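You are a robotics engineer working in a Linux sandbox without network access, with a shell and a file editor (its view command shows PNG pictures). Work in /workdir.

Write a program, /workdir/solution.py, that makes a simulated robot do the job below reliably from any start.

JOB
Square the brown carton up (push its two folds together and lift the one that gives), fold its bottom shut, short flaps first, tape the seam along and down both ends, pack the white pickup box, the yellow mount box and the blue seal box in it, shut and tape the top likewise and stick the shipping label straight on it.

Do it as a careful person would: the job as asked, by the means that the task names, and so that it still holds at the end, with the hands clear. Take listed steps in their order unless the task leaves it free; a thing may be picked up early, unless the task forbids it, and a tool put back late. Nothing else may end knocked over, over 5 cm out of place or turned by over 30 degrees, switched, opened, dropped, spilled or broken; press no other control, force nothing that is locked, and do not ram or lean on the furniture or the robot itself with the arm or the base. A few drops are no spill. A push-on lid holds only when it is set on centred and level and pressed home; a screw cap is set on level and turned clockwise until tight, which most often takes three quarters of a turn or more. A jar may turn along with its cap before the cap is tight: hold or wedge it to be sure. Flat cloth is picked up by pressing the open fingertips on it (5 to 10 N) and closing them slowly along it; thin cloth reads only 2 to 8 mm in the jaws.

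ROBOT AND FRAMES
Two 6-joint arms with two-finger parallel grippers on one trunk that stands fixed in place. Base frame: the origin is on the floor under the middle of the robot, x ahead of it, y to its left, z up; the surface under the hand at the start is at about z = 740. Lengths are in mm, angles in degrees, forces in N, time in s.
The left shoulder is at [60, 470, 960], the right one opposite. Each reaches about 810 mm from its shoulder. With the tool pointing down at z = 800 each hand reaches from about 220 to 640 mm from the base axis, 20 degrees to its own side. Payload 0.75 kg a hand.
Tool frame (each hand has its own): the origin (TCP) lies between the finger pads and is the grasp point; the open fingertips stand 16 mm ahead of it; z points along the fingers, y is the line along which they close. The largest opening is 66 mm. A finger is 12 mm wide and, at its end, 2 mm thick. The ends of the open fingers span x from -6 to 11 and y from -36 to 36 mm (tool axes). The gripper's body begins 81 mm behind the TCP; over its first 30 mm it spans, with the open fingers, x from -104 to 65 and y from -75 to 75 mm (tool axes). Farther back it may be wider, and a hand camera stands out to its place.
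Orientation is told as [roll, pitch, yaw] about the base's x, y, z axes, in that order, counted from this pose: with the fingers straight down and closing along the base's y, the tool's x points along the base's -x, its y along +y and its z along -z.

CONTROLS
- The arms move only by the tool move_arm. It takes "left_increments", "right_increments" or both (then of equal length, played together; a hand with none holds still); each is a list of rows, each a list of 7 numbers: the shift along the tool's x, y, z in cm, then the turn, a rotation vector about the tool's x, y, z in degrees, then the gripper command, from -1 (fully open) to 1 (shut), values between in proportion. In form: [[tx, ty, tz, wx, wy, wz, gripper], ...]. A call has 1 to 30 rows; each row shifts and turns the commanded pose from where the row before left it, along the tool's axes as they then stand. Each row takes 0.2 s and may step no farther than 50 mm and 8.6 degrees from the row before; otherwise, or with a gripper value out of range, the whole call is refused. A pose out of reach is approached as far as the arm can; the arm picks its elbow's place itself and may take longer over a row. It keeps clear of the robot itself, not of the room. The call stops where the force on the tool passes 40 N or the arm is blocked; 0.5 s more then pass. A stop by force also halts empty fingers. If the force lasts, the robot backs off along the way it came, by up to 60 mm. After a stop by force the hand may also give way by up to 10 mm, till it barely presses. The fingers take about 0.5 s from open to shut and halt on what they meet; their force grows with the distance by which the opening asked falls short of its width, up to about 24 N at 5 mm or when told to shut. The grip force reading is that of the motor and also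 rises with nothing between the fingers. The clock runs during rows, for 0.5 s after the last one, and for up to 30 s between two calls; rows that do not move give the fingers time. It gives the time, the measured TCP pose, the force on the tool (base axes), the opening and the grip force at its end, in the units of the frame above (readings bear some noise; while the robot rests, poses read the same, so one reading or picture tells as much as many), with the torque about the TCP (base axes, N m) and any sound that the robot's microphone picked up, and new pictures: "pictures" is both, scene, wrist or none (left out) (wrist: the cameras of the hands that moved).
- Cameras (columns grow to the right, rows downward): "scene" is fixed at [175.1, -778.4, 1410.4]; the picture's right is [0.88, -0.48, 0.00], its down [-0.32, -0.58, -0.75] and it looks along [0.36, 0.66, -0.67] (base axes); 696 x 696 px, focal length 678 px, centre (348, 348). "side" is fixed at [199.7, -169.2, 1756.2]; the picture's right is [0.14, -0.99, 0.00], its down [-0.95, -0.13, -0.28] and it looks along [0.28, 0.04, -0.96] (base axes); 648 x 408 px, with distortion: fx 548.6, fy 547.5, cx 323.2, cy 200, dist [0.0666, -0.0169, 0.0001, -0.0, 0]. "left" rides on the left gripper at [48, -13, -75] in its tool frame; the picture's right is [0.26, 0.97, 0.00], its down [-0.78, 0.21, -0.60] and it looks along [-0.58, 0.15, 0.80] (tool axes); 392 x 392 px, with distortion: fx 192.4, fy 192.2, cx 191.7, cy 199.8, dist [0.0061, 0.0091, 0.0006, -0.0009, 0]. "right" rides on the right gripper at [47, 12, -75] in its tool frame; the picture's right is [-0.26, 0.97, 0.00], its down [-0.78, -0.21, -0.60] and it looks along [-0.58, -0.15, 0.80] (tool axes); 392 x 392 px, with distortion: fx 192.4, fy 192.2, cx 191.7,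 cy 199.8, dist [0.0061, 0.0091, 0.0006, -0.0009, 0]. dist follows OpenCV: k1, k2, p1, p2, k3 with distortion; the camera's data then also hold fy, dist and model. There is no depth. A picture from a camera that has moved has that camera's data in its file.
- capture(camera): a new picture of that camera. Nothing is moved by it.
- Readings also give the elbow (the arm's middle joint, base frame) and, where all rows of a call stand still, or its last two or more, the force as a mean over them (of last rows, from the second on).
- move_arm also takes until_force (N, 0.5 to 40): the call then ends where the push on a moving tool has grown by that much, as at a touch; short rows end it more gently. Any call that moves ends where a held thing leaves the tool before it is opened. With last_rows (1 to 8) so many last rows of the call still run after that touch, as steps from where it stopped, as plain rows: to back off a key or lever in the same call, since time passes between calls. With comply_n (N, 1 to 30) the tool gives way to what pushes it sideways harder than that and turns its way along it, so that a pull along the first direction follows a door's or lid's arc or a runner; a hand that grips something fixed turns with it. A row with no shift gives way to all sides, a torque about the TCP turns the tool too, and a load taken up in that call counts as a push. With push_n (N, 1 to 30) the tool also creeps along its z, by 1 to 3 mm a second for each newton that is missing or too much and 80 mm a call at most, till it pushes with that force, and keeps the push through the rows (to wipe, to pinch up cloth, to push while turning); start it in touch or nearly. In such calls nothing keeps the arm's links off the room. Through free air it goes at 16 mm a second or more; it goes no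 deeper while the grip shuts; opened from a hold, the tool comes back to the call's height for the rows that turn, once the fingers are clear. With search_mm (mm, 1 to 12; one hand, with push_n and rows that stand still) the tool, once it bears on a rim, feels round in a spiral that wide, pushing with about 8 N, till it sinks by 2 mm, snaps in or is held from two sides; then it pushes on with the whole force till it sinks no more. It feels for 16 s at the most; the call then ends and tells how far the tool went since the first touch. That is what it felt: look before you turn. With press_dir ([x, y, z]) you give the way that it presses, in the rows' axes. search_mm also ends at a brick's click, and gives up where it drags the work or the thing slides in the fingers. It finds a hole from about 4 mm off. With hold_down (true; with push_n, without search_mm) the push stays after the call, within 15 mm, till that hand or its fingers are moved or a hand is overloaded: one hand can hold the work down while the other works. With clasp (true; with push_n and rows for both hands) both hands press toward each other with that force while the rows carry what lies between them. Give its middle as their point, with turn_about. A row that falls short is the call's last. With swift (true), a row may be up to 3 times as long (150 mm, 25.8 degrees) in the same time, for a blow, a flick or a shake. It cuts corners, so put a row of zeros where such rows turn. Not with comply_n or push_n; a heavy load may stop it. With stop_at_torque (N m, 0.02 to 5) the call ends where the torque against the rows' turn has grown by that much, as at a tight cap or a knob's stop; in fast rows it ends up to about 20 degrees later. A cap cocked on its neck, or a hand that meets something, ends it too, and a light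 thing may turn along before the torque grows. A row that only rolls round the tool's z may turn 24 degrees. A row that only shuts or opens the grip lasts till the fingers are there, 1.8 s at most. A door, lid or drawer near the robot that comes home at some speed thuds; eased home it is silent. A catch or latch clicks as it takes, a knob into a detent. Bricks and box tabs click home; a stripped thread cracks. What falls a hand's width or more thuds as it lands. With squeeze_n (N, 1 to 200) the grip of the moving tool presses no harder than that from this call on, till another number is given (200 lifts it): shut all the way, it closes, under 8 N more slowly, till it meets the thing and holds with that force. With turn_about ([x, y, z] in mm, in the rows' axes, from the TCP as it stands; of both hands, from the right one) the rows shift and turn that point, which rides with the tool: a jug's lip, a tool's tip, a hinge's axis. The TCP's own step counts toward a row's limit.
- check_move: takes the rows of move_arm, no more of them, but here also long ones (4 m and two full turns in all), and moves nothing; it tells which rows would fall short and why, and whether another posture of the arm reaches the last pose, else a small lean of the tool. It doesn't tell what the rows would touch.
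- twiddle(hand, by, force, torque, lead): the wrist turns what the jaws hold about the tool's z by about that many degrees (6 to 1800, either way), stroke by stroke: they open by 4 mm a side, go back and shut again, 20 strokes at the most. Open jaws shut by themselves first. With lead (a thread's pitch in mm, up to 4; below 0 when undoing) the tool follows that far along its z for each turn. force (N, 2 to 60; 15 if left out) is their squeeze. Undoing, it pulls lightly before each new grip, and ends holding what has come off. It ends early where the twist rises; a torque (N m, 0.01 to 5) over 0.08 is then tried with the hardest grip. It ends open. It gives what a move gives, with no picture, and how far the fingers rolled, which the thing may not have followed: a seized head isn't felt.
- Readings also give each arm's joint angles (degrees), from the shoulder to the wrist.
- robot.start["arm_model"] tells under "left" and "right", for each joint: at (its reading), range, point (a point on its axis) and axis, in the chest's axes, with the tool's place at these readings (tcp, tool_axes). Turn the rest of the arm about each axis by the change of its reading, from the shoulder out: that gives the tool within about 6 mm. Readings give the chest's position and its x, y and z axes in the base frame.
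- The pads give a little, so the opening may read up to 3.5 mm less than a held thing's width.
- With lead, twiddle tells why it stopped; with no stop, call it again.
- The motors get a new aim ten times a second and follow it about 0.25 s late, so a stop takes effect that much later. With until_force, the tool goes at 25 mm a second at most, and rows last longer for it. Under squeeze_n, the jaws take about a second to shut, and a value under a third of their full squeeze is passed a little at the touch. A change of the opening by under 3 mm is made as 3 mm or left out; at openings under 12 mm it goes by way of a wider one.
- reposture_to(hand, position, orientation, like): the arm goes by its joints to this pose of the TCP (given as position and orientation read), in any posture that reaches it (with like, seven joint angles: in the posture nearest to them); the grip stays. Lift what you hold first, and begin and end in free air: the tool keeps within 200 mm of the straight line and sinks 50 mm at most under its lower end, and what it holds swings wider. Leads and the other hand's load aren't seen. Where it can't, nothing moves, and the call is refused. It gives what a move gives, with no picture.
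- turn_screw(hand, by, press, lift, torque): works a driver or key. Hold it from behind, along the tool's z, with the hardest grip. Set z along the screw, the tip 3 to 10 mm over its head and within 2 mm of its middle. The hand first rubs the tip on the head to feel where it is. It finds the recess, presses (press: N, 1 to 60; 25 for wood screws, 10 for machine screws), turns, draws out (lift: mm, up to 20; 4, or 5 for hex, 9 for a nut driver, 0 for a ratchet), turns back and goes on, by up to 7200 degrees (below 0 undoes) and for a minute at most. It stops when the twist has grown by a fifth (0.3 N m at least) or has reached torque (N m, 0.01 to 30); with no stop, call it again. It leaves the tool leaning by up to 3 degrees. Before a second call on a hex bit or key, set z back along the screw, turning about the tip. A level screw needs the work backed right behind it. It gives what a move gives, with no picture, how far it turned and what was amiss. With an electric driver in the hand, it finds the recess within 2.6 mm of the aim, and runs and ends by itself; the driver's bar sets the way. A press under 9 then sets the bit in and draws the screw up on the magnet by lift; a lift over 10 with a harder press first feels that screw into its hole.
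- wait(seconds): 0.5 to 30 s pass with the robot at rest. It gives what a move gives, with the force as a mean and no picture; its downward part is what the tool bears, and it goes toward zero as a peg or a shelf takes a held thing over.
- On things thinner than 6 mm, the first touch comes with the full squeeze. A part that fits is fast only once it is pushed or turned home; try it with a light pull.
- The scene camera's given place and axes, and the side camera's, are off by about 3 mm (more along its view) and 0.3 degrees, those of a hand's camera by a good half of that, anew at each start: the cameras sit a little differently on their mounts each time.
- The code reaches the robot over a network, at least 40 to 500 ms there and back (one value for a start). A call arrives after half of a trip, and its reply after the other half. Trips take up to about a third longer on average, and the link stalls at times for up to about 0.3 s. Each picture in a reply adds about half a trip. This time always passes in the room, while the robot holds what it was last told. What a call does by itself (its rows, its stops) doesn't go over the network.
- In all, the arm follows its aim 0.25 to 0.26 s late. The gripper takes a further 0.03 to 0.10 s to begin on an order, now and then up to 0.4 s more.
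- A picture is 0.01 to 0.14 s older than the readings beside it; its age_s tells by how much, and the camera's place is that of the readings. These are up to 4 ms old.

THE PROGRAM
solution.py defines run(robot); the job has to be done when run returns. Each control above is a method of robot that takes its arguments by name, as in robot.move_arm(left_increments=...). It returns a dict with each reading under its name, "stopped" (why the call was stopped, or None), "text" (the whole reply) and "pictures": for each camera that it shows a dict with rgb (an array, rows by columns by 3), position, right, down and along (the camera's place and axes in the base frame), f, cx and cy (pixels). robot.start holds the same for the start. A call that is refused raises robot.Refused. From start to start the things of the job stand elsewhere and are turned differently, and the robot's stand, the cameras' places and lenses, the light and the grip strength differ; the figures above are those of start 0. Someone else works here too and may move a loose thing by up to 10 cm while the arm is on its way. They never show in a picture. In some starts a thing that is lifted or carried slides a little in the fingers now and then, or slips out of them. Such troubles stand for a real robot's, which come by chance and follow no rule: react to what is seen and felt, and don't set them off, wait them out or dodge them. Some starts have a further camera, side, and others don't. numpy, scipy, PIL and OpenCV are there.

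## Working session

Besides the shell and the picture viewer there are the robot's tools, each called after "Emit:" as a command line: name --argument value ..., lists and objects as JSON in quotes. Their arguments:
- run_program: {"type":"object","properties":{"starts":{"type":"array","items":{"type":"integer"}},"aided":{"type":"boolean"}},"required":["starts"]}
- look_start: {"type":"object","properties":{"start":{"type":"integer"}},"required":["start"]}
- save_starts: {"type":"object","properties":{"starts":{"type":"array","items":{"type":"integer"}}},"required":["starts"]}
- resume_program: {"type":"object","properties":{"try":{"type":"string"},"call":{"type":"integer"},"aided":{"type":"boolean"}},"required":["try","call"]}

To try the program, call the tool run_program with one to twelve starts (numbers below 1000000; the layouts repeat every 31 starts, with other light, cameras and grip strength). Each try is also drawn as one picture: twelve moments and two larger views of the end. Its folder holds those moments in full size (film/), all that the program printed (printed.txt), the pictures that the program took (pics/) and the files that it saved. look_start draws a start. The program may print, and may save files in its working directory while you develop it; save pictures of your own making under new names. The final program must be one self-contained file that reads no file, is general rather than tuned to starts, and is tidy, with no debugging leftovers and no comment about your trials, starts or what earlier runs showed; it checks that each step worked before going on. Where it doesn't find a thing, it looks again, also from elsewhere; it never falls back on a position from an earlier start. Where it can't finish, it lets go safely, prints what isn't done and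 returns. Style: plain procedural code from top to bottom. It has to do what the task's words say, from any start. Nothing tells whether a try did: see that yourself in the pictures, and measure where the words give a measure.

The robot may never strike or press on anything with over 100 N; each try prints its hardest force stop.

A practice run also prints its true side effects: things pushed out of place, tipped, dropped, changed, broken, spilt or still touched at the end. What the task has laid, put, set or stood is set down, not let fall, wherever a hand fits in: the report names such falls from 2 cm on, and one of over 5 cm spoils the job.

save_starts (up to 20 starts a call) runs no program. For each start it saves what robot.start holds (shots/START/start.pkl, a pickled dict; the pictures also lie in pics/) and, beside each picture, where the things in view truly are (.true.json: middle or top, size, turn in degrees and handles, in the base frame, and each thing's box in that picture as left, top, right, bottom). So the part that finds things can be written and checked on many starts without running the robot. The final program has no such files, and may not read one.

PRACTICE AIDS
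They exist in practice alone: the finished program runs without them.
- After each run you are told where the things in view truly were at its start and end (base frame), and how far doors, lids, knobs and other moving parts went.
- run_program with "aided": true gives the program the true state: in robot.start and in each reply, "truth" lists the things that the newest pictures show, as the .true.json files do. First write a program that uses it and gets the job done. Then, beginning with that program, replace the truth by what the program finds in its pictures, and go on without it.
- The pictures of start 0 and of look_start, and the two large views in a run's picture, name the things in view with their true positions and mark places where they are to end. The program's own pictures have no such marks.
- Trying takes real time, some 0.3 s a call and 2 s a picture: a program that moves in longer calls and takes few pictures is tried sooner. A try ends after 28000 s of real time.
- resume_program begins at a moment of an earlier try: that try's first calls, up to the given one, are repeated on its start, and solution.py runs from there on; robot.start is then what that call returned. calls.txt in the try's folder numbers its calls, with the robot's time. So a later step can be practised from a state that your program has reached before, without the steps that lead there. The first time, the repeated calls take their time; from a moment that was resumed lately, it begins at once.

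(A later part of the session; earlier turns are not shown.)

View /tmp/a.png

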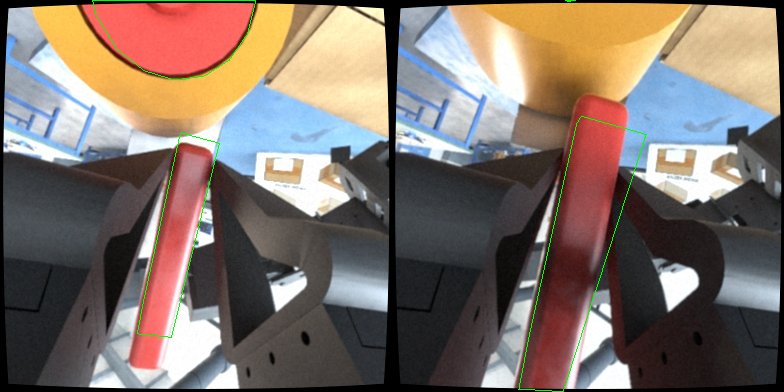

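Emit:
run_program --starts '[285,286,287,288,289,290,291,292,293,294,296,297]'

```text
start 285: the program ran to its end; ended at 2222 s after 1161 calls; force stops 0; side effects: none; picture: runs/113_start285/film.png
truly, at the start (base frame, mm): white pickup box middle [442.0, -482.0, 757.0], turned 73.0 degrees; brown carton inside top [466.0, -101.0, 818.0], turned -105.0 degrees; yellow mount box middle [405.0, 211.0, 760.0], turned 155.0 degrees; blue seal box middle [411.0, 115.0, 755.0], turned 85.0 degrees; shipping label middle [613.0, -426.0, 815.0], turned -96.0 degrees; brown carton left bottom flap middle [436.0, -57.0, 748.0], turned to 0.0 degrees (shut 90.0, open 0.0); brown carton front bottom flap middle [423.0, -90.0, 742.0], turned to 0.0 degrees (shut 90.0, open 0.0); brown carton left wall middle [518.0, -78.0, 748.0], turned to 2.0 degrees (shut 90.0, open 0.0); brown carton back bottom flap middle [385.0, -235.0, 751.0], turned to 0.0 degrees (shut 90.0, open 0.0); brown carton right bottom flap middle [380.0, -270.0, 744.0], turned to -0.0 degrees (shut 90.0, open 0.0); brown carton back wall middle [471.0, -257.0, 751.0], turned to 178.0 degrees (shut 90.0, open 0.0); brown carton right wall middle [462.0, -292.0, 744.0], turned to 2.0 degrees (shut 90.0, open 0.0); brown carton left top flap middle [600.0, -100.0, 748.0], turned to 0.0 degrees (shut 90.0, open 0.0); brown carton front top flap middle [595.0, -135.0, 742.0], turned to 0.0 degrees (shut 90.0, open 0.0); brown carton back top flap middle [557.0, -280.0, 751.0], turned to 0.0 degrees (shut 90.0, open 0.0); brown carton right top flap middle [544.0, -313.0, 744.0], turned to -0.0 degrees (shut 90.0, open 0.0)
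truly, at the end (base frame, mm): brown carton middle [494.0, 28.0, 792.0], turned -92.0 degrees; white pickup box middle [384.0, -14.0, 764.0], turned -94.0 degrees; yellow mount box middle [451.0, -26.0, 767.0], turned -92.0 degrees; blue seal box middle [422.0, 86.0, 762.0], turned -1.0 degrees; shipping label middle [384.0, 30.0, 845.0], turned -1.0 degrees
truly, parts that move: brown carton left bottom flap turns from 90 (shut) to 0 (open) degrees: 0 at the start, 0 to 102.4 on the way, 89.7 at the end; brown carton front bottom flap turns from 90 (shut) to 0 (open) degrees: 0 at the start, -3.9 to 90.3 on the way, 90 at the end; brown carton left wall turns from 90 (shut) to 0 (open) degrees: 2 at the start, 2 to 135 on the way, 87.4 at the end; brown carton back bottom flap turns from 90 (shut) to 0 (open) degrees: 0 at the start, 0 to 90.3 on the way, 90 at the end; brown carton right bottom flap turns from 90 (shut) to 0 (open) degrees: -0 at the start, -0 to 104.4 on the way, 89.7 at the end; brown carton back wall turns from 90 (shut) to 0 (open) degrees: 178 at the start, 45 to 178 on the way, 92.6 at the end; brown carton right wall turns from 90 (shut) to 0 (open) degrees: 2 at the start, 2 to 135 on the way, 87.4 at the end; brown carton left top flap turns from 90 (shut) to 0 (open) degrees: 0 at the start, 0 to 99.9 on the way, 90 at the end
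Taking it up again: the tape gun slipped out of the left hand.
Could not shut and tape its top: the roller does not get over the near edge.
The carton is packed, taped and labelled.

start 286: the program ran to its end; ended at 471 s after 248 calls; force stops 0; side effects: none; picture: runs/113_start286/film.png
truly, at the start (base frame, mm): white pickup box middle [398.0, -383.0, 757.0], turned 113.0 degrees; brown carton inside top [415.0, 75.0, 818.0], turned -90.0 degrees; yellow mount box middle [371.0, 434.0, 760.0], turned 31.0 degrees; blue seal box middle [345.0, 225.0, 755.0], turned -74.0 degrees; shipping label middle [490.0, -300.0, 815.0], turned -90.0 degrees; brown carton left bottom flap middle [375.0, 110.0, 748.0], turned to 0.0 degrees (shut 90.0, open 0.0); brown carton left wall middle [460.0, 110.0, 748.0], turned to 2.0 degrees (shut 90.0, open 0.0); brown carton front bottom flap middle [371.0, 75.0, 742.0], turned to 0.0 degrees (shut 90.0, open 0.0); brown carton back bottom flap middle [371.0, -75.0, 751.0], turned to 0.0 degrees (shut 90.0, open 0.0); brown carton right bottom flap middle [375.0, -110.0, 744.0], turned to -0.0 degrees (shut 90.0, open 0.0); brown carton left top flap middle [545.0, 110.0, 748.0], turned to 0.0 degrees (shut 90.0, open 0.0); brown carton front top flap middle [549.0, 75.0, 742.0], turned to 0.0 degrees (shut 90.0, open 0.0); brown carton back wall middle [460.0, -75.0, 751.0], turned to 178.0 degrees (shut 90.0, open 0.0); brown carton right wall middle [460.0, -110.0, 744.0], turned to 2.0 degrees (shut 90.0, open 0.0); red tape gun middle [524.0, 381.0, 769.0], turned -80.0 degrees; brown carton right top flap middle [545.0, -110.0, 744.0], turned to -0.0 degrees (shut 90.0, open 0.0)
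truly, at the end (base frame, mm): white pickup box middle [398.0, -383.0, 757.0], turned 113.0 degrees; brown carton inside top [479.0, 74.0, 818.0], turned -89.0 degrees; yellow mount box middle [371.0, 434.0, 760.0], turned 31.0 degrees; blue seal box middle [349.0, 261.0, 755.0], turned -73.0 degrees; shipping label middle [490.0, -300.0, 815.0], turned -90.0 degrees
truly, parts that move: brown carton left bottom flap turns from 90 (shut) to 0 (open) degrees: 0 at the start, 0 to 0 on the way, 0 at the end; brown carton left wall turns from 90 (shut) to 0 (open) degrees: 2 at the start, 2 to 2 on the way, 2 at the end; brown carton front bottom flap turns from 90 (shut) to 0 (open) degrees: 0 at the start, 0 to 0 on the way, 0 at the end; brown carton back bottom flap turns from 90 (shut) to 0 (open) degrees: 0 at the start, 0 to 0 on the way, 0 at the end; brown carton right bottom flap turns from 90 (shut) to 0 (open) degrees: -0 at the start, -0 to -0 on the way, -0 at the end; brown carton left top flap turns from 90 (shut) to 0 (open) degrees: 0 at the start, 0 to 0 on the way, 0 at the end; brown carton front top flap turns from 90 (shut) to 0 (open) degrees: 0 at the start, 0 to 0 on the way, 0 at the end; brown carton back wall turns from 90 (shut) to 0 (open) degrees: 178 at the start, 178 to 178 on the way, 178 at the end
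Could not square the carton up: the flat carton cannot be slid into place.
Could not square the carton up: the flat carton cannot be slid into place.
Could not square the carton up: the flat carton cannot be slid into place.
Could not square the carton up: the flat carton cannot be slid into place.
Not done: square the carton up, stand it bottom up, shut and tape its bottom, turn it over, pack the boxes, shut and tape its top, stick the label on, put the tape gun back, take the hands away.

start 287: the program ran to its end; ended at 1896 s after 926 calls; force stops 0; side effects: none; picture: runs/113_start287/film.png
truly, at the start (base frame, mm): brown carton middle [443.0, 37.0, 742.0], turned -80.0 degrees; white pickup box middle [434.0, -318.0, 757.0], turned -114.0 degrees; brown carton inside top [399.0, 29.0, 818.0], turned -80.0 degrees; yellow mount box middle [485.0, 354.0, 760.0], turned -49.0 degrees; blue seal box middle [413.0, 200.0, 755.0], turned -87.0 degrees; shipping label middle [607.0, -313.0, 815.0], turned -113.0 degrees; brown carton back bottom flap middle [381.0, -126.0, 751.0], turned to 0.0 degrees (shut 90.0, open 0.0); brown carton back wall middle [468.0, -111.0, 751.0], turned to 178.0 degrees (shut 90.0, open 0.0); brown carton front bottom flap middle [356.0, 22.0, 742.0], turned to 0.0 degrees (shut 90.0, open 0.0); brown carton left bottom flap middle [354.0, 57.0, 748.0], turned to 0.0 degrees (shut 90.0, open 0.0); brown carton left wall middle [437.0, 72.0, 748.0], turned to 2.0 degrees (shut 90.0, open 0.0); brown carton back top flap middle [556.0, -96.0, 751.0], turned to 0.0 degrees (shut 90.0, open 0.0); brown carton front top flap middle [531.0, 52.0, 742.0], turned to 0.0 degrees (shut 90.0, open 0.0);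 brown carton left top flap middle [521.0, 86.0, 748.0], turned to 0.0 degrees (shut 90.0, open 0.0); label feeder middle [631.0, -323.0, 777.0], turned -113.0 degrees
truly, at the end (base frame, mm): brown carton middle [494.0, 25.0, 792.0], turned -92.0 degrees; white pickup box middle [383.0, -18.0, 764.0], turned 87.0 degrees; yellow mount box middle [449.0, -26.0, 767.0], turned 87.0 degrees; blue seal box middle [421.0, 86.0, 762.0], turned 177.0 degrees; shipping label middle [384.0, 27.0, 845.0], turned -2.0 degrees
truly, parts that move: brown carton back bottom flap turns from 90 (shut) to 0 (open) degrees: 0 at the start, 0 to 90.3 on the way, 90 at the end; brown carton back wall turns from 90 (shut) to 0 (open) degrees: 178 at the start, 45 to 178 on the way, 92.6 at the end; brown carton front bottom flap turns from 90 (shut) to 0 (open) degrees: 0 at the start, -4.4 to 90.3 on the way, 90 at the end; brown carton left bottom flap turns from 90 (shut) to 0 (open) degrees: 0 at the start, -0.6 to 102 on the way, 89.7 at the end; brown carton left wall turns from 90 (shut) to 0 (open) degrees: 2 at the start, 2 to 135 on the way, 87.4 at the end; brown carton back top flap turns from 90 (shut) to 0 (open) degrees: 0 at the start, -32.6 to 90.3 on the way, 90.3 at the end; brown carton front top flap turns from 90 (shut) to 0 (open) degrees: 0 at the start, -39.7 to 90.3 on the way, 90.2 at the end; brown carton left top flap turns from 90 (shut) to 0 (open) degrees: 0 at the start, -1.6 to 99.8 on the way, 90 at the end
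The carton is packed, taped and labelled.

start 288: the program ran to its end; ended at 2103 s after 941 calls; force stops 0; side effects: none; picture: runs/113_start288/film.png
truly, at the start (base frame, mm): white pickup box middle [359.0, -340.0, 757.0], turned -74.0 degrees; brown carton inside top [358.0, -3.0, 818.0], turned -88.0 degrees; yellow mount box middle [294.0, 331.0, 760.0], turned 106.0 degrees; blue seal box middle [379.0, 214.0, 755.0], turned -120.0 degrees; shipping label middle [485.0, -380.0, 815.0], turned -99.0 degrees; brown carton back bottom flap middle [320.0, -155.0, 751.0], turned to 0.0 degrees (shut 90.0, open 0.0); brown carton back wall middle [408.0, -151.0, 751.0], turned to 178.0 degrees (shut 90.0, open 0.0); brown carton back top flap middle [497.0, -148.0, 751.0], turned to 0.0 degrees (shut 90.0, open 0.0); brown carton left bottom flap middle [316.0, 30.0, 748.0], turned to 0.0 degrees (shut 90.0, open 0.0); brown carton left wall middle [401.0, 34.0, 748.0], turned to 2.0 degrees (shut 90.0, open 0.0); brown carton front bottom flap middle [313.0, -5.0, 742.0], turned to 0.0 degrees (shut 90.0, open 0.0); label feeder middle [511.0, -384.0, 777.0], turned -99.0 degrees; brown carton left top flap middle [486.0, 37.0, 748.0], turned to 0.0 degrees (shut 90.0, open 0.0); brown carton front top flap middle [491.0, 2.0, 742.0], turned to 0.0 degrees (shut 90.0, open 0.0); red tape gun middle [516.0, 338.0, 769.0], turned -82.0 degrees; leaflet middle [675.0, -55.0, 873.0], turned -94.0 degrees
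truly, at the end (base frame, mm): brown carton middle [470.0, 10.0, 792.0], turned -93.0 degrees; white pickup box middle [358.0, -27.0, 764.0], turned 87.0 degrees; brown carton inside top [393.0, 13.0, 748.0], turned -93.0 degrees; yellow mount box middle [429.0, -41.0, 767.0], turned -90.0 degrees; blue seal box middle [398.0, 71.0, 762.0], turned -93.0 degrees; shipping label middle [359.0, 12.0, 845.0], turned -3.0 degrees; label feeder middle [511.0, -384.0, 777.0], turned -99.0 degrees
truly, parts that move: brown carton back bottom flap turns from 90 (shut) to 0 (open) degrees: 0 at the start, 0 to 90.3 on the way, 90 at the end; brown carton back wall turns from 90 (shut) to 0 (open) degrees: 178 at the start, 45 to 178 on the way, 92.6 at the end; brown carton back top flap turns from 90 (shut) to 0 (open) degrees: 0 at the start, -32.7 to 90.3 on the way, 90.3 at the end; brown carton left bottom flap turns from 90 (shut) to 0 (open) degrees: 0 at the start, 0 to 101.5 on the way, 89.7 at the end; brown carton left wall turns from 90 (shut) to 0 (open) degrees: 2 at the start, 2 to 135 on the way, 87.4 at the end; brown carton front bottom flap turns from 90 (shut) to 0 (open) degrees: 0 at the start, -3.9 to 90.3 on the way, 90 at the end; brown carton left top flap turns from 90 (shut) to 0 (open) degrees: 0 at the start, -0.1 to 100 on the way, 90 at the end; brown carton front top flap turns from 90 (shut) to 0 (open) degrees: 0 at the start, -39.5 to 90.3 on the way, 90.2 at the end
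The carton is packed, taped and labelled.

start 289: the program ran to its end; ended at 1798 s after 965 calls; force stops 0; side effects: none; picture: runs/113_start289/film.png
truly, at the start (base frame, mm): brown carton middle [388.0, -107.0, 742.0], turned -87.0 degrees; white pickup box middle [309.0, -508.0, 757.0], turned -71.0 degrees; brown carton inside top [344.0, -109.0, 818.0], turned -87.0 degrees; yellow mount box middle [366.0, 218.0, 760.0], turned 34.0 degrees; blue seal box middle [341.0, 96.0, 755.0], turned -35.0 degrees; shipping label middle [568.0, -398.0, 815.0], turned -95.0 degrees; brown carton back wall middle [396.0, -257.0, 751.0], turned to 178.0 degrees (shut 90.0, open 0.0); brown carton back bottom flap middle [307.0, -261.0, 751.0], turned to 0.0 degrees (shut 90.0, open 0.0); brown carton left bottom flap middle [302.0, -76.0, 748.0], turned to 0.0 degrees (shut 90.0, open 0.0); brown carton back top flap middle [484.0, -252.0, 751.0], turned to 0.0 degrees (shut 90.0, open 0.0); brown carton left wall middle [387.0, -72.0, 748.0], turned to 2.0 degrees (shut 90.0, open 0.0); brown carton front bottom flap middle [300.0, -111.0, 742.0], turned to 0.0 degrees (shut 90.0, open 0.0); label feeder middle [594.0, -400.0, 777.0], turned -95.0 degrees; brown carton left top flap middle [471.0, -68.0, 748.0], turned to 0.0 degrees (shut 90.0, open 0.0); brown carton front top flap middle [477.0, -102.0, 742.0], turned to 0.0 degrees (shut 90.0, open 0.0); red tape gun middle [549.0, 229.0, 769.0], turned -78.0 degrees
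truly, at the end (base frame, mm): brown carton middle [469.0, 5.0, 792.0], turned -92.0 degrees; white pickup box middle [358.0, -33.0, 764.0], turned 88.0 degrees; yellow mount box middle [429.0, -45.0, 767.0], turned 92.0 degrees; blue seal box middle [397.0, 64.0, 762.0], turned -90.0 degrees; shipping label middle [356.0, 6.0, 845.0], turned -2.0 degrees
truly, parts that move: brown carton back wall turns from 90 (shut) to 0 (open) degrees: 178 at the start, 45 to 178 on the way, 92.5 at the end; brown carton back bottom flap turns from 90 (shut) to 0 (open) degrees: 0 at the start, 0 to 90.3 on the way, 90 at the end; brown carton left bottom flap turns from 90 (shut) to 0 (open) degrees: 0 at the start, -0.1 to 101.2 on the way, 89.7 at the end; brown carton back top flap turns from 90 (shut) to 0 (open) degrees: 0 at the start, -33 to 90.3 on the way, 90.3 at the end; brown carton left wall turns from 90 (shut) to 0 (open) degrees: 2 at the start, 2 to 135 on the way, 87.5 at the end; brown carton front bottom flap turns from 90 (shut) to 0 (open) degrees: 0 at the start, -3.9 to 90.4 on the way, 90 at the end; brown carton left top flap turns from 90 (shut) to 0 (open) degrees: 0 at the start, -0.7 to 99.9 on the way, 90 at the end; brown carton front top flap turns from 90 (shut) to 0 (open) degrees: 0 at the start, -38.1 to 90.3 on the way, 90.2 at the end
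The carton is packed, taped and labelled.

start 290: the program ran to its end; ended at 1911 s after 925 calls; force stops 0; side effects: none; picture: runs/113_start290/film.png
truly, at the start (base frame, mm): white pickup box middle [414.0, -323.0, 757.0], turned -148.0 degrees; brown carton inside top [394.0, 25.0, 818.0], turned -88.0 degrees; yellow mount box middle [362.0, 305.0, 760.0], turned 116.0 degrees; blue seal box middle [354.0, 201.0, 755.0], turned -170.0 degrees; shipping label middle [575.0, -299.0, 815.0], turned -72.0 degrees; brown carton left bottom flap middle [353.0, 59.0, 748.0], turned to 0.0 degrees (shut 90.0, open 0.0); brown carton front bottom flap middle [350.0, 24.0, 742.0], turned to 0.0 degrees (shut 90.0, open 0.0); brown carton left wall middle [438.0, 61.0, 748.0], turned to 2.0 degrees (shut 90.0, open 0.0); brown carton back bottom flap middle [354.0, -126.0, 751.0], turned to 0.0 degrees (shut 90.0, open 0.0); brown carton right bottom flap middle [358.0, -161.0, 744.0], turned to -0.0 degrees (shut 90.0, open 0.0); brown carton left top flap middle [522.0, 64.0, 748.0], turned to 0.0 degrees (shut 90.0, open 0.0); brown carton back wall middle [442.0, -123.0, 751.0], turned to 178.0 degrees (shut 90.0, open 0.0); brown carton right wall middle [443.0, -159.0, 744.0], turned to 2.0 degrees (shut 90.0, open 0.0); brown carton front top flap middle [527.0, 29.0, 742.0], turned to 0.0 degrees (shut 90.0, open 0.0); brown carton back top flap middle [531.0, -121.0, 751.0], turned to 0.0 degrees (shut 90.0, open 0.0); brown carton right top flap middle [528.0, -156.0, 744.0], turned to -0.0 degrees (shut 90.0, open 0.0)
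truly, at the end (base frame, mm): brown carton middle [465.0, 10.0, 792.0], turned -90.0 degrees; white pickup box middle [357.0, -35.0, 764.0], turned 90.0 degrees; brown carton inside top [388.0, 10.0, 748.0], turned -90.0 degrees; yellow mount box middle [422.0, -44.0, 767.0], turned -90.0 degrees; blue seal box middle [389.0, 63.0, 762.0], turned 91.0 degrees; shipping label middle [357.0, 7.0, 845.0], turned 0.0 degrees
truly, parts that move: brown carton left bottom flap turns from 90 (shut) to 0 (open) degrees: 0 at the start, 0 to 101.5 on the way, 89.7 at the end; brown carton front bottom flap turns from 90 (shut) to 0 (open) degrees: 0 at the start, -3.9 to 90.3 on the way, 90 at the end; brown carton left wall turns from 90 (shut) to 0 (open) degrees: 2 at the start, 2 to 135 on the way, 87.4 at the end; brown carton back bottom flap turns from 90 (shut) to 0 (open) degrees: 0 at the start, 0 to 90.3 on the way, 90 at the end; brown carton right bottom flap turns from 90 (shut) to 0 (open) degrees: -0 at the start, -0 to 104.4 on the way, 89.7 at the end; brown carton left top flap turns from 90 (shut) to 0 (open) degrees: 0 at the start, -0.2 to 99.9 on the way, 90 at the end; brown carton back wall turns from 90 (shut) to 0 (open) degrees: 178 at the start, 45 to 178 on the way, 92.6 at the end; brown carton right wall turns from 90 (shut) to 0 (open) degrees: 2 at the start, 2 to 135 on the way, 87.4 at the end
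Taking it up again: the white box slipped out of the right hand.
The carton is packed, taped and labelled.

start 291: the program ran to its end; ended at 1758 s after 924 calls; force stops 0; side effects: none; picture: runs/113_start291/film.png
truly, at the start (base frame, mm): white pickup box middle [289.0, -322.0, 757.0], turned -85.0 degrees; brown carton inside top [375.0, 22.0, 818.0], turned -112.0 degrees; yellow mount box middle [343.0, 438.0, 760.0], turned 130.0 degrees; blue seal box middle [317.0, 235.0, 755.0], turned -102.0 degrees; shipping label middle [571.0, -317.0, 815.0], turned -68.0 degrees; brown carton left bottom flap middle [351.0, 70.0, 748.0], turned to 0.0 degrees (shut 90.0, open 0.0); brown carton front bottom flap middle [334.0, 39.0, 742.0], turned to 0.0 degrees (shut 90.0, open 0.0); brown carton left wall middle [430.0, 38.0, 748.0], turned to 2.0 degrees (shut 90.0, open 0.0); brown carton back bottom flap middle [278.0, -101.0, 751.0], turned to 0.0 degrees (shut 90.0, open 0.0); brown carton right bottom flap middle [269.0, -135.0, 744.0], turned to -0.0 degrees (shut 90.0, open 0.0); brown carton back wall middle [361.0, -134.0, 751.0], turned to 178.0 degrees (shut 90.0, open 0.0); brown carton right wall middle [348.0, -166.0, 744.0], turned to 2.0 degrees (shut 90.0, open 0.0); brown carton left top flap middle [509.0, 7.0, 748.0], turned to 0.0 degrees (shut 90.0, open 0.0); red tape gun middle [497.0, 347.0, 769.0], turned -84.0 degrees; brown carton front top flap middle [499.0, -27.0, 742.0], turned to 0.0 degrees (shut 90.0, open 0.0); brown carton back top flap middle [443.0, -167.0, 751.0], turned to 0.0 degrees (shut 90.0, open 0.0)
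truly, at the end (base frame, mm): brown carton middle [470.0, 11.0, 792.0], turned -91.0 degrees; white pickup box middle [360.0, -34.0, 764.0], turned 89.0 degrees; brown carton inside top [393.0, 12.0, 748.0], turned -91.0 degrees; yellow mount box middle [426.0, -44.0, 767.0], turned 90.0 degrees; blue seal box middle [398.0, 60.0, 762.0], turned 179.0 degrees; shipping label middle [363.0, 8.0, 845.0], turned 0.0 degrees; red tape gun middle [498.0, 347.0, 769.0], turned -84.0 degrees
truly, parts that move: brown carton left bottom flap turns from 90 (shut) to 0 (open) degrees: 0 at the start, 0 to 104.6 on the way, 89.7 at the end; brown carton front bottom flap turns from 90 (shut) to 0 (open) degrees: 0 at the start, -3.6 to 90.3 on the way, 90 at the end; brown carton left wall turns from 90 (shut) to 0 (open) degrees: 2 at the start, 2 to 135 on the way, 87.5 at the end; brown carton back bottom flap turns from 90 (shut) to 0 (open) degrees: 0 at the start, 0 to 90.3 on the way, 90 at the end; brown carton right bottom flap turns from 90 (shut) to 0 (open) degrees: -0 at the start, -0.2 to 102.8 on the way, 89.7 at the end; brown carton back wall turns from 90 (shut) to 0 (open) degrees: 178 at the start, 45 to 178 on the way, 92.5 at the end; brown carton right wall turns from 90 (shut) to 0 (open) degrees: 2 at the start, 2 to 135 on the way, 87.5 at the end; brown carton left top flap turns from 90 (shut) to 0 (open) degrees: 0 at the start, -0.1 to 101.2 on the way, 90 at the end
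The carton is packed, taped and labelled.

start 292: the program ran to its end; ended at 2027 s after 1009 calls; force stops 0; side effects: none; picture: runs/113_start292/film.png
truly, at the start (base frame, mm): brown carton middle [394.0, -102.0, 742.0], turned -60.0 degrees; white pickup box middle [357.0, -459.0, 757.0], turned -115.0 degrees; brown carton inside top [355.0, -124.0, 818.0], turned -60.0 degrees; yellow mount box middle [320.0, 206.0, 760.0], turned -63.0 degrees; blue seal box middle [336.0, 86.0, 755.0], turned -145.0 degrees; shipping label middle [480.0, -476.0, 815.0], turned -60.0 degrees; brown carton right bottom flap middle [411.0, -305.0, 744.0], turned to -0.0 degrees (shut 90.0, open 0.0); brown carton back bottom flap middle [391.0, -276.0, 751.0], turned to 0.0 degrees (shut 90.0, open 0.0); label feeder middle [502.0, -463.0, 777.0], turned -60.0 degrees; brown carton left bottom flap middle [303.0, -113.0, 748.0], turned to 0.0 degrees (shut 90.0, open 0.0); brown carton left wall middle [377.0, -72.0, 748.0], turned to 2.0 degrees (shut 90.0, open 0.0); brown carton right wall middle [485.0, -263.0, 744.0], turned to 2.0 degrees (shut 90.0, open 0.0); brown carton front bottom flap middle [317.0, -146.0, 742.0], turned to 0.0 degrees (shut 90.0, open 0.0); brown carton back wall middle [468.0, -232.0, 751.0], turned to 178.0 degrees (shut 90.0, open 0.0); brown carton left top flap middle [450.0, -30.0, 748.0], turned to 0.0 degrees (shut 90.0, open 0.0); brown carton front top flap middle [471.0, -58.0, 742.0], turned to 0.0 degrees (shut 90.0, open 0.0)
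truly, at the end (base frame, mm): brown carton middle [465.0, -41.0, 792.0], turned -90.0 degrees; white pickup box middle [361.0, -91.0, 764.0], turned 90.0 degrees; brown carton inside top [388.0, -40.0, 748.0], turned -90.0 degrees; yellow mount box middle [426.0, -95.0, 767.0], turned 89.0 degrees; blue seal box middle [394.0, 13.0, 762.0], turned -89.0 degrees; shipping label middle [355.0, -45.0, 845.0], turned 0.0 degrees; label feeder middle [502.0, -463.0, 777.0], turned -60.0 degrees
truly, parts that move: brown carton right bottom flap turns from 90 (shut) to 0 (open) degrees: -0 at the start, -0.5 to 104.2 on the way, 89.7 at the end; brown carton back bottom flap turns from 90 (shut) to 0 (open) degrees: 0 at the start, -0.3 to 90.3 on the way, 90 at the end; brown carton left bottom flap turns from 90 (shut) to 0 (open) degrees: 0 at the start, -0.8 to 102.6 on the way, 89.7 at the end; brown carton left wall turns from 90 (shut) to 0 (open) degrees: 2 at the start, 2 to 135 on the way, 87.4 at the end; brown carton right wall turns from 90 (shut) to 0 (open) degrees: 2 at the start, 2 to 135 on the way, 87.4 at the end; brown carton front bottom flap turns from 90 (shut) to 0 (open) degrees: 0 at the start, -4 to 90.3 on the way, 90 at the end; brown carton back wall turns from 90 (shut) to 0 (open) degrees: 178 at the start, 45 to 178 on the way, 92.6 at the end; brown carton left top flap turns from 90 (shut) to 0 (open) degrees: 0 at the start, -0.9 to 99.7 on the way, 90 at the end
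The carton is packed, taped and labelled.

start 293: the program ran to its end; ended at 1998 s after 998 calls; force stops 0; side effects: none; picture: runs/113_start293/film.png
truly, at the start (base frame, mm): brown carton middle [404.0, -140.0, 742.0], turned -81.0 degrees; white pickup box middle [309.0, -471.0, 757.0], turned 161.0 degrees; brown carton inside top [360.0, -147.0, 818.0], turned -81.0 degrees; yellow mount box middle [356.0, 219.0, 760.0], turned 136.0 degrees; blue seal box middle [317.0, 65.0, 755.0], turned 16.0 degrees; shipping label middle [482.0, -496.0, 815.0], turned -120.0 degrees; brown carton left bottom flap middle [314.0, -118.0, 748.0], turned to 0.0 degrees (shut 90.0, open 0.0); brown carton left wall middle [398.0, -105.0, 748.0], turned to 2.0 degrees (shut 90.0, open 0.0); brown carton front bottom flap middle [316.0, -154.0, 742.0], turned to 0.0 degrees (shut 90.0, open 0.0); brown carton right bottom flap middle [349.0, -336.0, 744.0], turned to -0.0 degrees (shut 90.0, open 0.0); brown carton back bottom flap middle [339.0, -302.0, 751.0], turned to 0.0 degrees (shut 90.0, open 0.0); brown carton right wall middle [433.0, -323.0, 744.0], turned to 2.0 degrees (shut 90.0, open 0.0); brown carton left top flap middle [482.0, -92.0, 748.0], turned to 0.0 degrees (shut 90.0, open 0.0); brown carton back wall middle [427.0, -288.0, 751.0], turned to 178.0 degrees (shut 90.0, open 0.0); label feeder middle [505.0, -509.0, 777.0], turned -120.0 degrees; brown carton front top flap middle [492.0, -126.0, 742.0], turned to 0.0 degrees (shut 90.0, open 0.0)
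truly, at the end (base frame, mm): brown carton middle [459.0, -110.0, 792.0], turned -90.0 degrees; white pickup box middle [351.0, -152.0, 764.0], turned -91.0 degrees; yellow mount box middle [415.0, -166.0, 767.0], turned -91.0 degrees; blue seal box middle [384.0, -55.0, 762.0], turned -90.0 degrees; shipping label middle [351.0, -119.0, 845.0], turned 0.0 degrees; brown carton right top flap middle [380.0, -186.0, 839.0], turned to 90.0 degrees (shut 90.0, open 0.0); label feeder middle [505.0, -509.0, 777.0], turned -120.0 degrees; brown carton right wall middle [382.0, -225.0, 792.0], turned to 87.4 degrees (shut 90.0, open 0.0)
truly, parts that move: brown carton left bottom flap turns from 90 (shut) to 0 (open) degrees: 0 at the start, -0.8 to 103.9 on the way, 89.7 at the end; brown carton left wall turns from 90 (shut) to 0 (open) degrees: 2 at the start, 2 to 135 on the way, 87.4 at the end; brown carton front bottom flap turns from 90 (shut) to 0 (open) degrees: 0 at the start, -3.6 to 90.3 on the way, 90 at the end; brown carton right bottom flap turns from 90 (shut) to 0 (open) degrees: -0 at the start, -1.5 to 99.9 on the way, 89.7 at the end; brown carton back bottom flap turns from 90 (shut) to 0 (open) degrees: 0 at the start, 0 to 90.3 on the way, 90 at the end; brown carton right wall turns from 90 (shut) to 0 (open) degrees: 2 at the start, 2 to 135 on the way, 87.4 at the end; brown carton left top flap turns from 90 (shut) to 0 (open) degrees: 0 at the start, -1.1 to 99.8 on the way, 90 at the end; brown carton back wall turns from 90 (shut) to 0 (open) degrees: 178 at the start, 45 to 178 on the way, 92.6 at the end
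The carton is packed, taped and labelled.

start 294: the program ran to its end; ended at 1811 s after 931 calls; force stops 0; side effects: none; picture: runs/113_start294/film.png
truly, at the start (base frame, mm): white pickup box middle [278.0, -506.0, 757.0], turned -69.0 degrees; brown carton inside top [258.0, -63.0, 818.0], turned -95.0 degrees; yellow mount box middle [242.0, 258.0, 760.0], turned 99.0 degrees; blue seal box middle [313.0, 110.0, 755.0], turned -77.0 degrees; shipping label middle [395.0, -454.0, 815.0], turned -75.0 degrees; label feeder middle [420.0, -447.0, 777.0], turned -75.0 degrees; brown carton back top flap middle [377.0, -225.0, 751.0], turned to 0.0 degrees (shut 90.0, open 0.0); brown carton back wall middle [288.0, -216.0, 751.0], turned to 178.0 degrees (shut 90.0, open 0.0); brown carton back bottom flap middle [200.0, -208.0, 751.0], turned to 0.0 degrees (shut 90.0, open 0.0); brown carton left wall middle [306.0, -32.0, 748.0], turned to 2.0 degrees (shut 90.0, open 0.0); brown carton left bottom flap middle [221.0, -24.0, 748.0], turned to 0.0 degrees (shut 90.0, open 0.0); brown carton left top flap middle [390.0, -40.0, 748.0], turned to 0.0 degrees (shut 90.0, open 0.0); brown carton front bottom flap middle [214.0, -58.0, 742.0], turned to 0.0 degrees (shut 90.0, open 0.0); brown carton front top flap middle [391.0, -75.0, 742.0], turned to 0.0 degrees (shut 90.0, open 0.0); leaflet middle [646.0, -59.0, 873.0], turned -88.0 degrees; red tape gun middle [417.0, 323.0, 769.0], turned -74.0 degrees
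truly, at the end (base frame, mm): brown carton middle [467.0, 10.0, 792.0], turned -92.0 degrees; white pickup box middle [356.0, -35.0, 764.0], turned 89.0 degrees; yellow mount box middle [422.0, -47.0, 767.0], turned 87.0 degrees; blue seal box middle [392.0, 65.0, 762.0], turned -92.0 degrees; shipping label middle [359.0, 10.0, 845.0], turned -2.0 degrees; label feeder middle [420.0, -447.0, 777.0], turned -75.0 degrees; red tape gun middle [416.0, 324.0, 769.0], turned -75.0 degrees
truly, parts that move: brown carton back top flap turns from 90 (shut) to 0 (open) degrees: 0 at the start, -33.4 to 90.3 on the way, 90.3 at the end; brown carton back wall turns from 90 (shut) to 0 (open) degrees: 178 at the start, 45 to 178 on the way, 92.6 at the end; brown carton back bottom flap turns from 90 (shut) to 0 (open) degrees: 0 at the start, -0.7 to 90.3 on the way, 90 at the end; brown carton left wall turns from 90 (shut) to 0 (open) degrees: 2 at the start, 2 to 135 on the way, 87.4 at the end; brown carton left bottom flap turns from 90 (shut) to 0 (open) degrees: 0 at the start, -0.6 to 101.1 on the way, 89.7 at the end; brown carton left top flap turns from 90 (shut) to 0 (open) degrees: 0 at the start, -0.2 to 100.3 on the way, 90 at the end; brown carton front bottom flap turns from 90 (shut) to 0 (open) degrees: 0 at the start, -4 to 90.3 on the way, 90 at the end; brown carton front top flap turns from 90 (shut) to 0 (open) degrees: 0 at the start, -37 to 90.3 on the way, 90.2 at the end
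The carton is packed, taped and labelled.

start 296: the program ran to its end; ended at 2435 s after 1139 calls; force stops 0; side effects: none; picture: runs/113_start296/film.png
truly, at the start (base frame, mm): brown carton middle [421.0, -64.0, 742.0], turned -65.0 degrees; white pickup box middle [322.0, -371.0, 757.0], turned -96.0 degrees; brown carton inside top [381.0, -83.0, 818.0], turned -65.0 degrees; yellow mount box middle [380.0, 226.0, 760.0], turned -127.0 degrees; blue seal box middle [306.0, 120.0, 755.0], turned -23.0 degrees; shipping label middle [552.0, -402.0, 815.0], turned -125.0 degrees; brown carton left wall middle [406.0, -32.0, 748.0], turned to 2.0 degrees (shut 90.0, open 0.0); brown carton back bottom flap middle [405.0, -238.0, 751.0], turned to 0.0 degrees (shut 90.0, open 0.0); brown carton left bottom flap middle [329.0, -69.0, 748.0], turned to 0.0 degrees (shut 90.0, open 0.0); brown carton left top flap middle [483.0, 4.0, 748.0], turned to 0.0 degrees (shut 90.0, open 0.0); brown carton back wall middle [485.0, -200.0, 751.0], turned to 178.0 degrees (shut 90.0, open 0.0); brown carton front bottom flap middle [341.0, -102.0, 742.0], turned to 0.0 degrees (shut 90.0, open 0.0); brown carton front top flap middle [501.0, -26.0, 742.0], turned to 0.0 degrees (shut 90.0, open 0.0); red tape gun middle [544.0, 280.0, 769.0], turned -86.0 degrees; brown carton back top flap middle [565.0, -162.0, 751.0], turned to 0.0 degrees (shut 90.0, open 0.0); label feeder middle [574.0, -417.0, 777.0], turned -125.0 degrees
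truly, at the end (base frame, mm): brown carton middle [475.0, -49.0, 792.0], turned -92.0 degrees; white pickup box middle [366.0, -93.0, 764.0], turned -93.0 degrees; brown carton inside top [398.0, -46.0, 748.0], turned -92.0 degrees; yellow mount box middle [429.0, -105.0, 767.0], turned -94.0 degrees; blue seal box middle [401.0, 4.0, 762.0], turned -92.0 degrees; shipping label middle [369.0, -48.0, 845.0], turned -2.0 degrees
truly, parts that move: brown carton left wall turns from 90 (shut) to 0 (open) degrees: 2 at the start, 2 to 135 on the way, 87.4 at the end; brown carton back bottom flap turns from 90 (shut) to 0 (open) degrees: 0 at the start, 0 to 90.3 on the way, 90 at the end; brown carton left bottom flap turns from 90 (shut) to 0 (open) degrees: 0 at the start, -0.1 to 102.5 on the way, 89.7 at the end; brown carton left top flap turns from 90 (shut) to 0 (open) degrees: 0 at the start, -0.3 to 100.9 on the way, 89.9 at the end; brown carton back wall turns from 90 (shut) to 0 (open) degrees: 178 at the start, 45 to 178 on the way, 92.6 at the end; brown carton front bottom flap turns from 90 (shut) to 0 (open) degrees: 0 at the start, -3.7 to 90.4 on the way, 90 at the end; brown carton front top flap turns from 90 (shut) to 0 (open) degrees: 0 at the start, -40.2 to 90.3 on the way, 90.2 at the end; brown carton back top flap turns from 90 (shut) to 0 (open) degrees: 0 at the start, -31.8 to 90.3 on the way, 90.3 at the end
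The carton is packed, taped and labelled.

start 297: the program ran to its end; ended at 2211 s after 1011 calls; force stops 0; side effects: none; picture: runs/113_start297/film.png
truly, at the start (base frame, mm): brown carton middle [345.0, -29.0, 742.0], turned -75.0 degrees; white pickup box middle [321.0, -395.0, 757.0], turned -105.0 degrees; brown carton inside top [302.0, -40.0, 818.0], turned -75.0 degrees; yellow mount box middle [346.0, 365.0, 760.0], turned -126.0 degrees; blue seal box middle [357.0, 181.0, 755.0], turned -74.0 degrees; shipping label middle [413.0, -402.0, 815.0], turned -85.0 degrees; brown carton left wall middle [337.0, 5.0, 748.0], turned to 2.0 degrees (shut 90.0, open 0.0); brown carton left top flap middle [419.0, 27.0, 748.0], turned to 0.0 degrees (shut 90.0, open 0.0); brown carton left bottom flap middle [254.0, -17.0, 748.0], turned to 0.0 degrees (shut 90.0, open 0.0); brown carton front top flap middle [431.0, -6.0, 742.0], turned to 0.0 degrees (shut 90.0, open 0.0); brown carton front bottom flap middle [260.0, -52.0, 742.0], turned to 0.0 degrees (shut 90.0, open 0.0); brown carton back wall middle [384.0, -174.0, 751.0], turned to 178.0 degrees (shut 90.0, open 0.0); brown carton back bottom flap middle [298.0, -197.0, 751.0], turned to 0.0 degrees (shut 90.0, open 0.0); red tape gun middle [487.0, 274.0, 769.0], turned -86.0 degrees; brown carton back top flap middle [470.0, -151.0, 751.0], turned to 0.0 degrees (shut 90.0, open 0.0); label feeder middle [438.0, -400.0, 777.0], turned -85.0 degrees
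truly, at the end (base frame, mm): brown carton middle [466.0, -50.0, 792.0], turned -92.0 degrees; white pickup box middle [356.0, -92.0, 764.0], turned 87.0 degrees; brown carton inside top [390.0, -47.0, 748.0], turned -92.0 degrees; yellow mount box middle [420.0, -105.0, 767.0], turned 86.0 degrees; blue seal box middle [391.0, 5.0, 762.0], turned -2.0 degrees; shipping label middle [358.0, -50.0, 845.0], turned -2.0 degrees; label feeder middle [438.0, -400.0, 777.0], turned -85.0 degrees
truly, parts that move: brown carton left wall turns from 90 (shut) to 0 (open) degrees: 2 at the start, 2 to 135 on the way, 87.4 at the end; brown carton left top flap turns from 90 (shut) to 0 (open) degrees: 0 at the start, 0 to 101.4 on the way, 90 at the end; brown carton left bottom flap turns from 90 (shut) to 0 (open) degrees: 0 at the start, 0 to 105.5 on the way, 89.7 at the end; brown carton front top flap turns from 90 (shut) to 0 (open) degrees: 0 at the start, -39.1 to 90.3 on the way, 90.2 at the end; brown carton front bottom flap turns from 90 (shut) to 0 (open) degrees: 0 at the start, -3.7 to 90.3 on the way, 90 at the end; brown carton back wall turns from 90 (shut) to 0 (open) degrees: 178 at the start, 45 to 178 on the way, 92.6 at the end; brown carton back bottom flap turns from 90 (shut) to 0 (open) degrees: 0 at the start, 0 to 90.3 on the way, 90 at the end; brown carton back top flap turns from 90 (shut) to 0 (open) degrees: 0 at the start, -33.2 to 90.3 on the way, 90.3 at the end
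The carton is packed, taped and labelled.
```

```bash
cd /workdir; cmp solution.py bak/final_113.py && echo same; cd dev; cat corners.py chk.py; python3 corners.py 113; sed -n '/^def next_drag/,/^def push_folds/p' prog.py
```

```text
same
# corners.py RUN : zoom on the four taped corners of each try (last bottom check, last top check)
import sys,glob,cv2,json,numpy as np,os
rows=[]
for d in sorted(glob.glob(f'/workdir/runs/{sys.argv[1]}*'),key=lambda d:int(d.split('start')[1])):
    F=sorted((int(os.path.basename(f).split('_')[0]),f) for f in glob.glob(d+'/pics/*.png')); F=[x for x in F if x[0]>200 and 'scene' not in x[1]]
    J=[json.load(open(f[:-4]+'.json')) for _,f in F]; side=[f.split('_')[-1][0] for _,f in F]
    checks=[i for i in range(len(F)-3) if side[i:i+4]==list('llrr') and F[i+3][0]-F[i][0]<26 and J[i]['position'][1]-J[i+2]['position'][1]>380 and abs(J[i+1]['position'][1]-J[i+3]['position'][1])<400 and J[i+1]['position'][2]>J[i]['position'][2]-40 and abs(J[i]['position'][2]-J[i+2]['position'][2])<90]
    if "Not done" in open(d+"/printed.txt").read(): continue
    bottom=[i for i in checks if F[i][0]<F[checks[0]][0]+300]; top=[i for i in checks if i not in bottom]; row=[]
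    for c in (bottom,top):
        for k,(x,y) in ((0,(185,104)),(2,(198,104))):
            im=cv2.resize(cv2.imread(F[c[-1]+k][1])[y-48:y+48,x-48:x+48],(185,185),interpolation=cv2.INTER_CUBIC).astype(np.float32)
            im=np.clip(im*min(2.0,190/np.median(im[...,2])),0,255).astype(np.uint8)
            cv2.putText(im,d.split('start')[1]+' '+'BT'[c is top]+'far' *(k==0)+'near'*(k==2),(3,14),0,.5,(255,0,0),1); row.append(im)
    rows.append(np.hstack(row))
rows+=[0*rows[0]]*(len(rows)%2)
cv2.imwrite('/tmp/a.png',np.vstack([np.hstack(rows[i:i+2]) for i in range(0,len(rows),2)]))
# chk.py RUN [first n] : montage of the tape checks (bottom, top) and the label of each try
import sys,glob,cv2,json,numpy as np,os
S=int(os.environ.get('S',215)); rows=[]
dirs=sorted(glob.glob(f'/workdir/runs/{sys.argv[1]}*'),key=lambda d:int(d.split('start')[1]))
dirs=[d for d in dirs if "Not done" not in open(d+"/printed.txt").read()]
if len(sys.argv)>2: dirs=dirs[int(sys.argv[2]):int(sys.argv[2])+int(sys.argv[3])]
for d in dirs:
    F=sorted((int(os.path.basename(f).split('_')[0]),f) for f in glob.glob(d+'/pics/*.png')); F=[x for x in F if x[0]>200]
    J=[json.load(open(f[:-4]+'.json')) for _,f in F]; side=[f.split('_')[-1][0] for _,f in F]
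    checks=[i for i in range(len(F)-3) if side[i:i+4]==list('llrr') and F[i+3][0]-F[i][0]<26 and J[i]['position'][1]-J[i+2]['position'][1]>380 and abs(J[i+1]['position'][1]-J[i+3]['position'][1])<400 and J[i+1]['position'][2]>J[i]['position'][2]-40 and abs(J[i]['position'][2]-J[i+2]['position'][2])<90]
    bottom=[i for i in checks if F[i][0]<F[checks[0]][0]+300]; top=[i for i in checks if i not in bottom]
    print(d.split('start')[1],'bottom',[F[i][0] for i in bottom],'top',[F[i][0] for i in top])
    pick=[]
    for c in (bottom,top): pick+=[c[-1],c[-1]+1,c[-1]+2] if c else [None]*3
    lab=[i for i in range(top[-1]+4,len(F)) if side[i]=='l' and abs(J[i]['position'][1])<170 and J[i]['position'][2]<1130 and J[i]['position'][0]<420] if top else []
    pick.append(lab[-1] if lab else None); row=[]
    for i in pick:
        im=np.zeros((S,S,3),np.uint8) if i is None else cv2.resize(cv2.imread(F[i][1])[:300,46:346],(S,S),interpolation=cv2.INTER_AREA)
        if i is not None: cv2.putText(im,d.split('start')[1]+' '+str(F[i][0]),(3,S-6),0,.5,(0,0,255),1)
        row.append(im)
    rows.append(np.hstack(row))
cv2.imwrite('/tmp/a.png',np.vstack(rows))
def next_drag(start, goal):
    """The stroke that takes the flat carton nearest to its goal, of those that have room.

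    Only both hands together can turn it, so it is turned as soon as they reach it, or else brought nearer to them.
    """
    solids, edges, choice = obstacles([CARTON, "table", "stand"]), wire(FLAT_SHAPE[::3] + FLAT_SHAPE[1::3], 40), []
    turn = np.clip(goal[2] - start[2], -35, 35)
    for along, sideways, turning, sides in product((1, 0.5, 0), (1, 0.5, 0), (1, 0.5, 0), (SIDES, [RIGHT], [LEFT])):
        end = start + np.array([along, sideways, 0]) * (goal - start) + (0, 0, turning * turn)
        if (len(sides) == 2 or not turning) and norm((end - start) * (1, 1, 4)) > 8:
            askew = abs(turn) > 5 and not turning
            choice.append((norm((goal - end) * (1, 1, 4)) + 20 * (len(sides) == 1) + 100 * askew, end, sides))
    strokes = list(product((0, -1, 1), sorted(choice, key=lambda entry: entry[0])))
    for off_centre, (_, end, sides) in strokes + [(0, (0, start + (-20, 50, 0), [RIGHT]))]:
        places, lead = np.linspace(start, end, 4), ACROSS - (start[2] + end[2]) / 2
        aside = off_centre * (40 if len(sides) == 2 else 90)
        stages = [pressing_flat(place, sides, lead, aside) for place in places]
        if (max(abs(tool[2, 2] + 1) for stage in stages for tool in stage.values()) < 1 - cos(12)
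                and min(gap(apply(on_table(*place), edges), solids) for place in places[1:]) > 3
                and room_for(stages, [CARTON, "table"]) > 10):
            return end, sides, lead, aside
    raise Trouble("the flat carton cannot be slid into place")


def slide_into_place():
    """Each stroke aims beyond the goal by as much as the turn of the one before fell short."""
    turned_to = None
    for _ in range(9):
        measure_carton()
        start = place_of(things[CARTON].frame)
        start[2] = ACROSS + wrap(start[2] - ACROSS)
        if (np.abs(world.flat_place - start) < (12, 15, 5)).all():
            return
        beyond = 0 if turned_to is None else np.clip(turned_to - start[2], -7, 7)
        end, sides, lead, aside = next_drag(start, world.flat_place + (0, 0, beyond))
        drag(start, end, sides, lead, aside)
        turned_to = end[2] if len(sides) == 2 else None
    raise Trouble("the flat carton does not follow the fingers")


def left_fold(place, skew):
    """The frame on the table under the fold at the left end of the front wall."""
    return on_table(*place) @ pose(-(LONG + SHORT * cos(skew)) / 2 * X)


def at_left_fold(fold, x, z):
    return fold @ leaning((x - 3, 0, z), 50, 0, 90, at=TIP - 2 * Y)


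def at_right_fold(fold, x, z):
    return fold @ leaning((x + 8.5, -world.dodge, z), 46, 180 - world.dodge, at=TIP_EDGE)


def push_folds_together(force):
```

View /workdir/runs/113_start286/film.png

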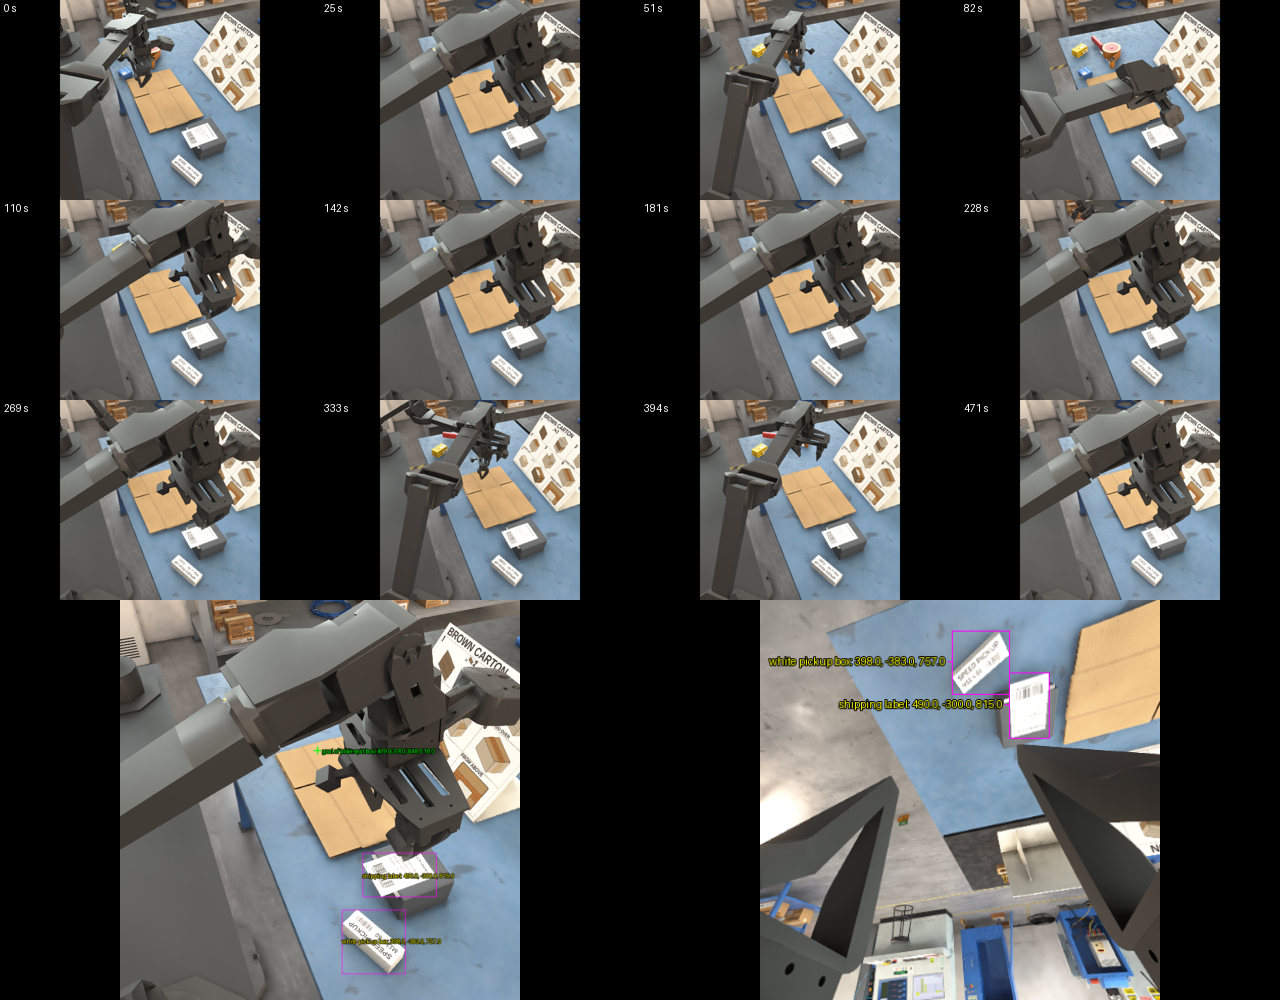

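```bash
cd /workdir/dev; cp /tmp/a.png /tmp/corners113.png; S=200 python3 chk.py 113 0 6; cp /tmp/a.png /tmp/chk113a.png; S=200 python3 chk.py 113 6 5; cp /tmp/a.png /tmp/chk113b.png
```

```text
285 bottom [628] top [1134]
287 bottom [520] top [916]
288 bottom [521] top [912]
289 bottom [544] top [936]
290 bottom [531] top [915]
291 bottom [499] top [891]
292 bottom [545] top [950]
293 bottom [536] top [938]
294 bottom [497] top [905]
296 bottom [549] top [939, 1090]
297 bottom [536] top [954]
```

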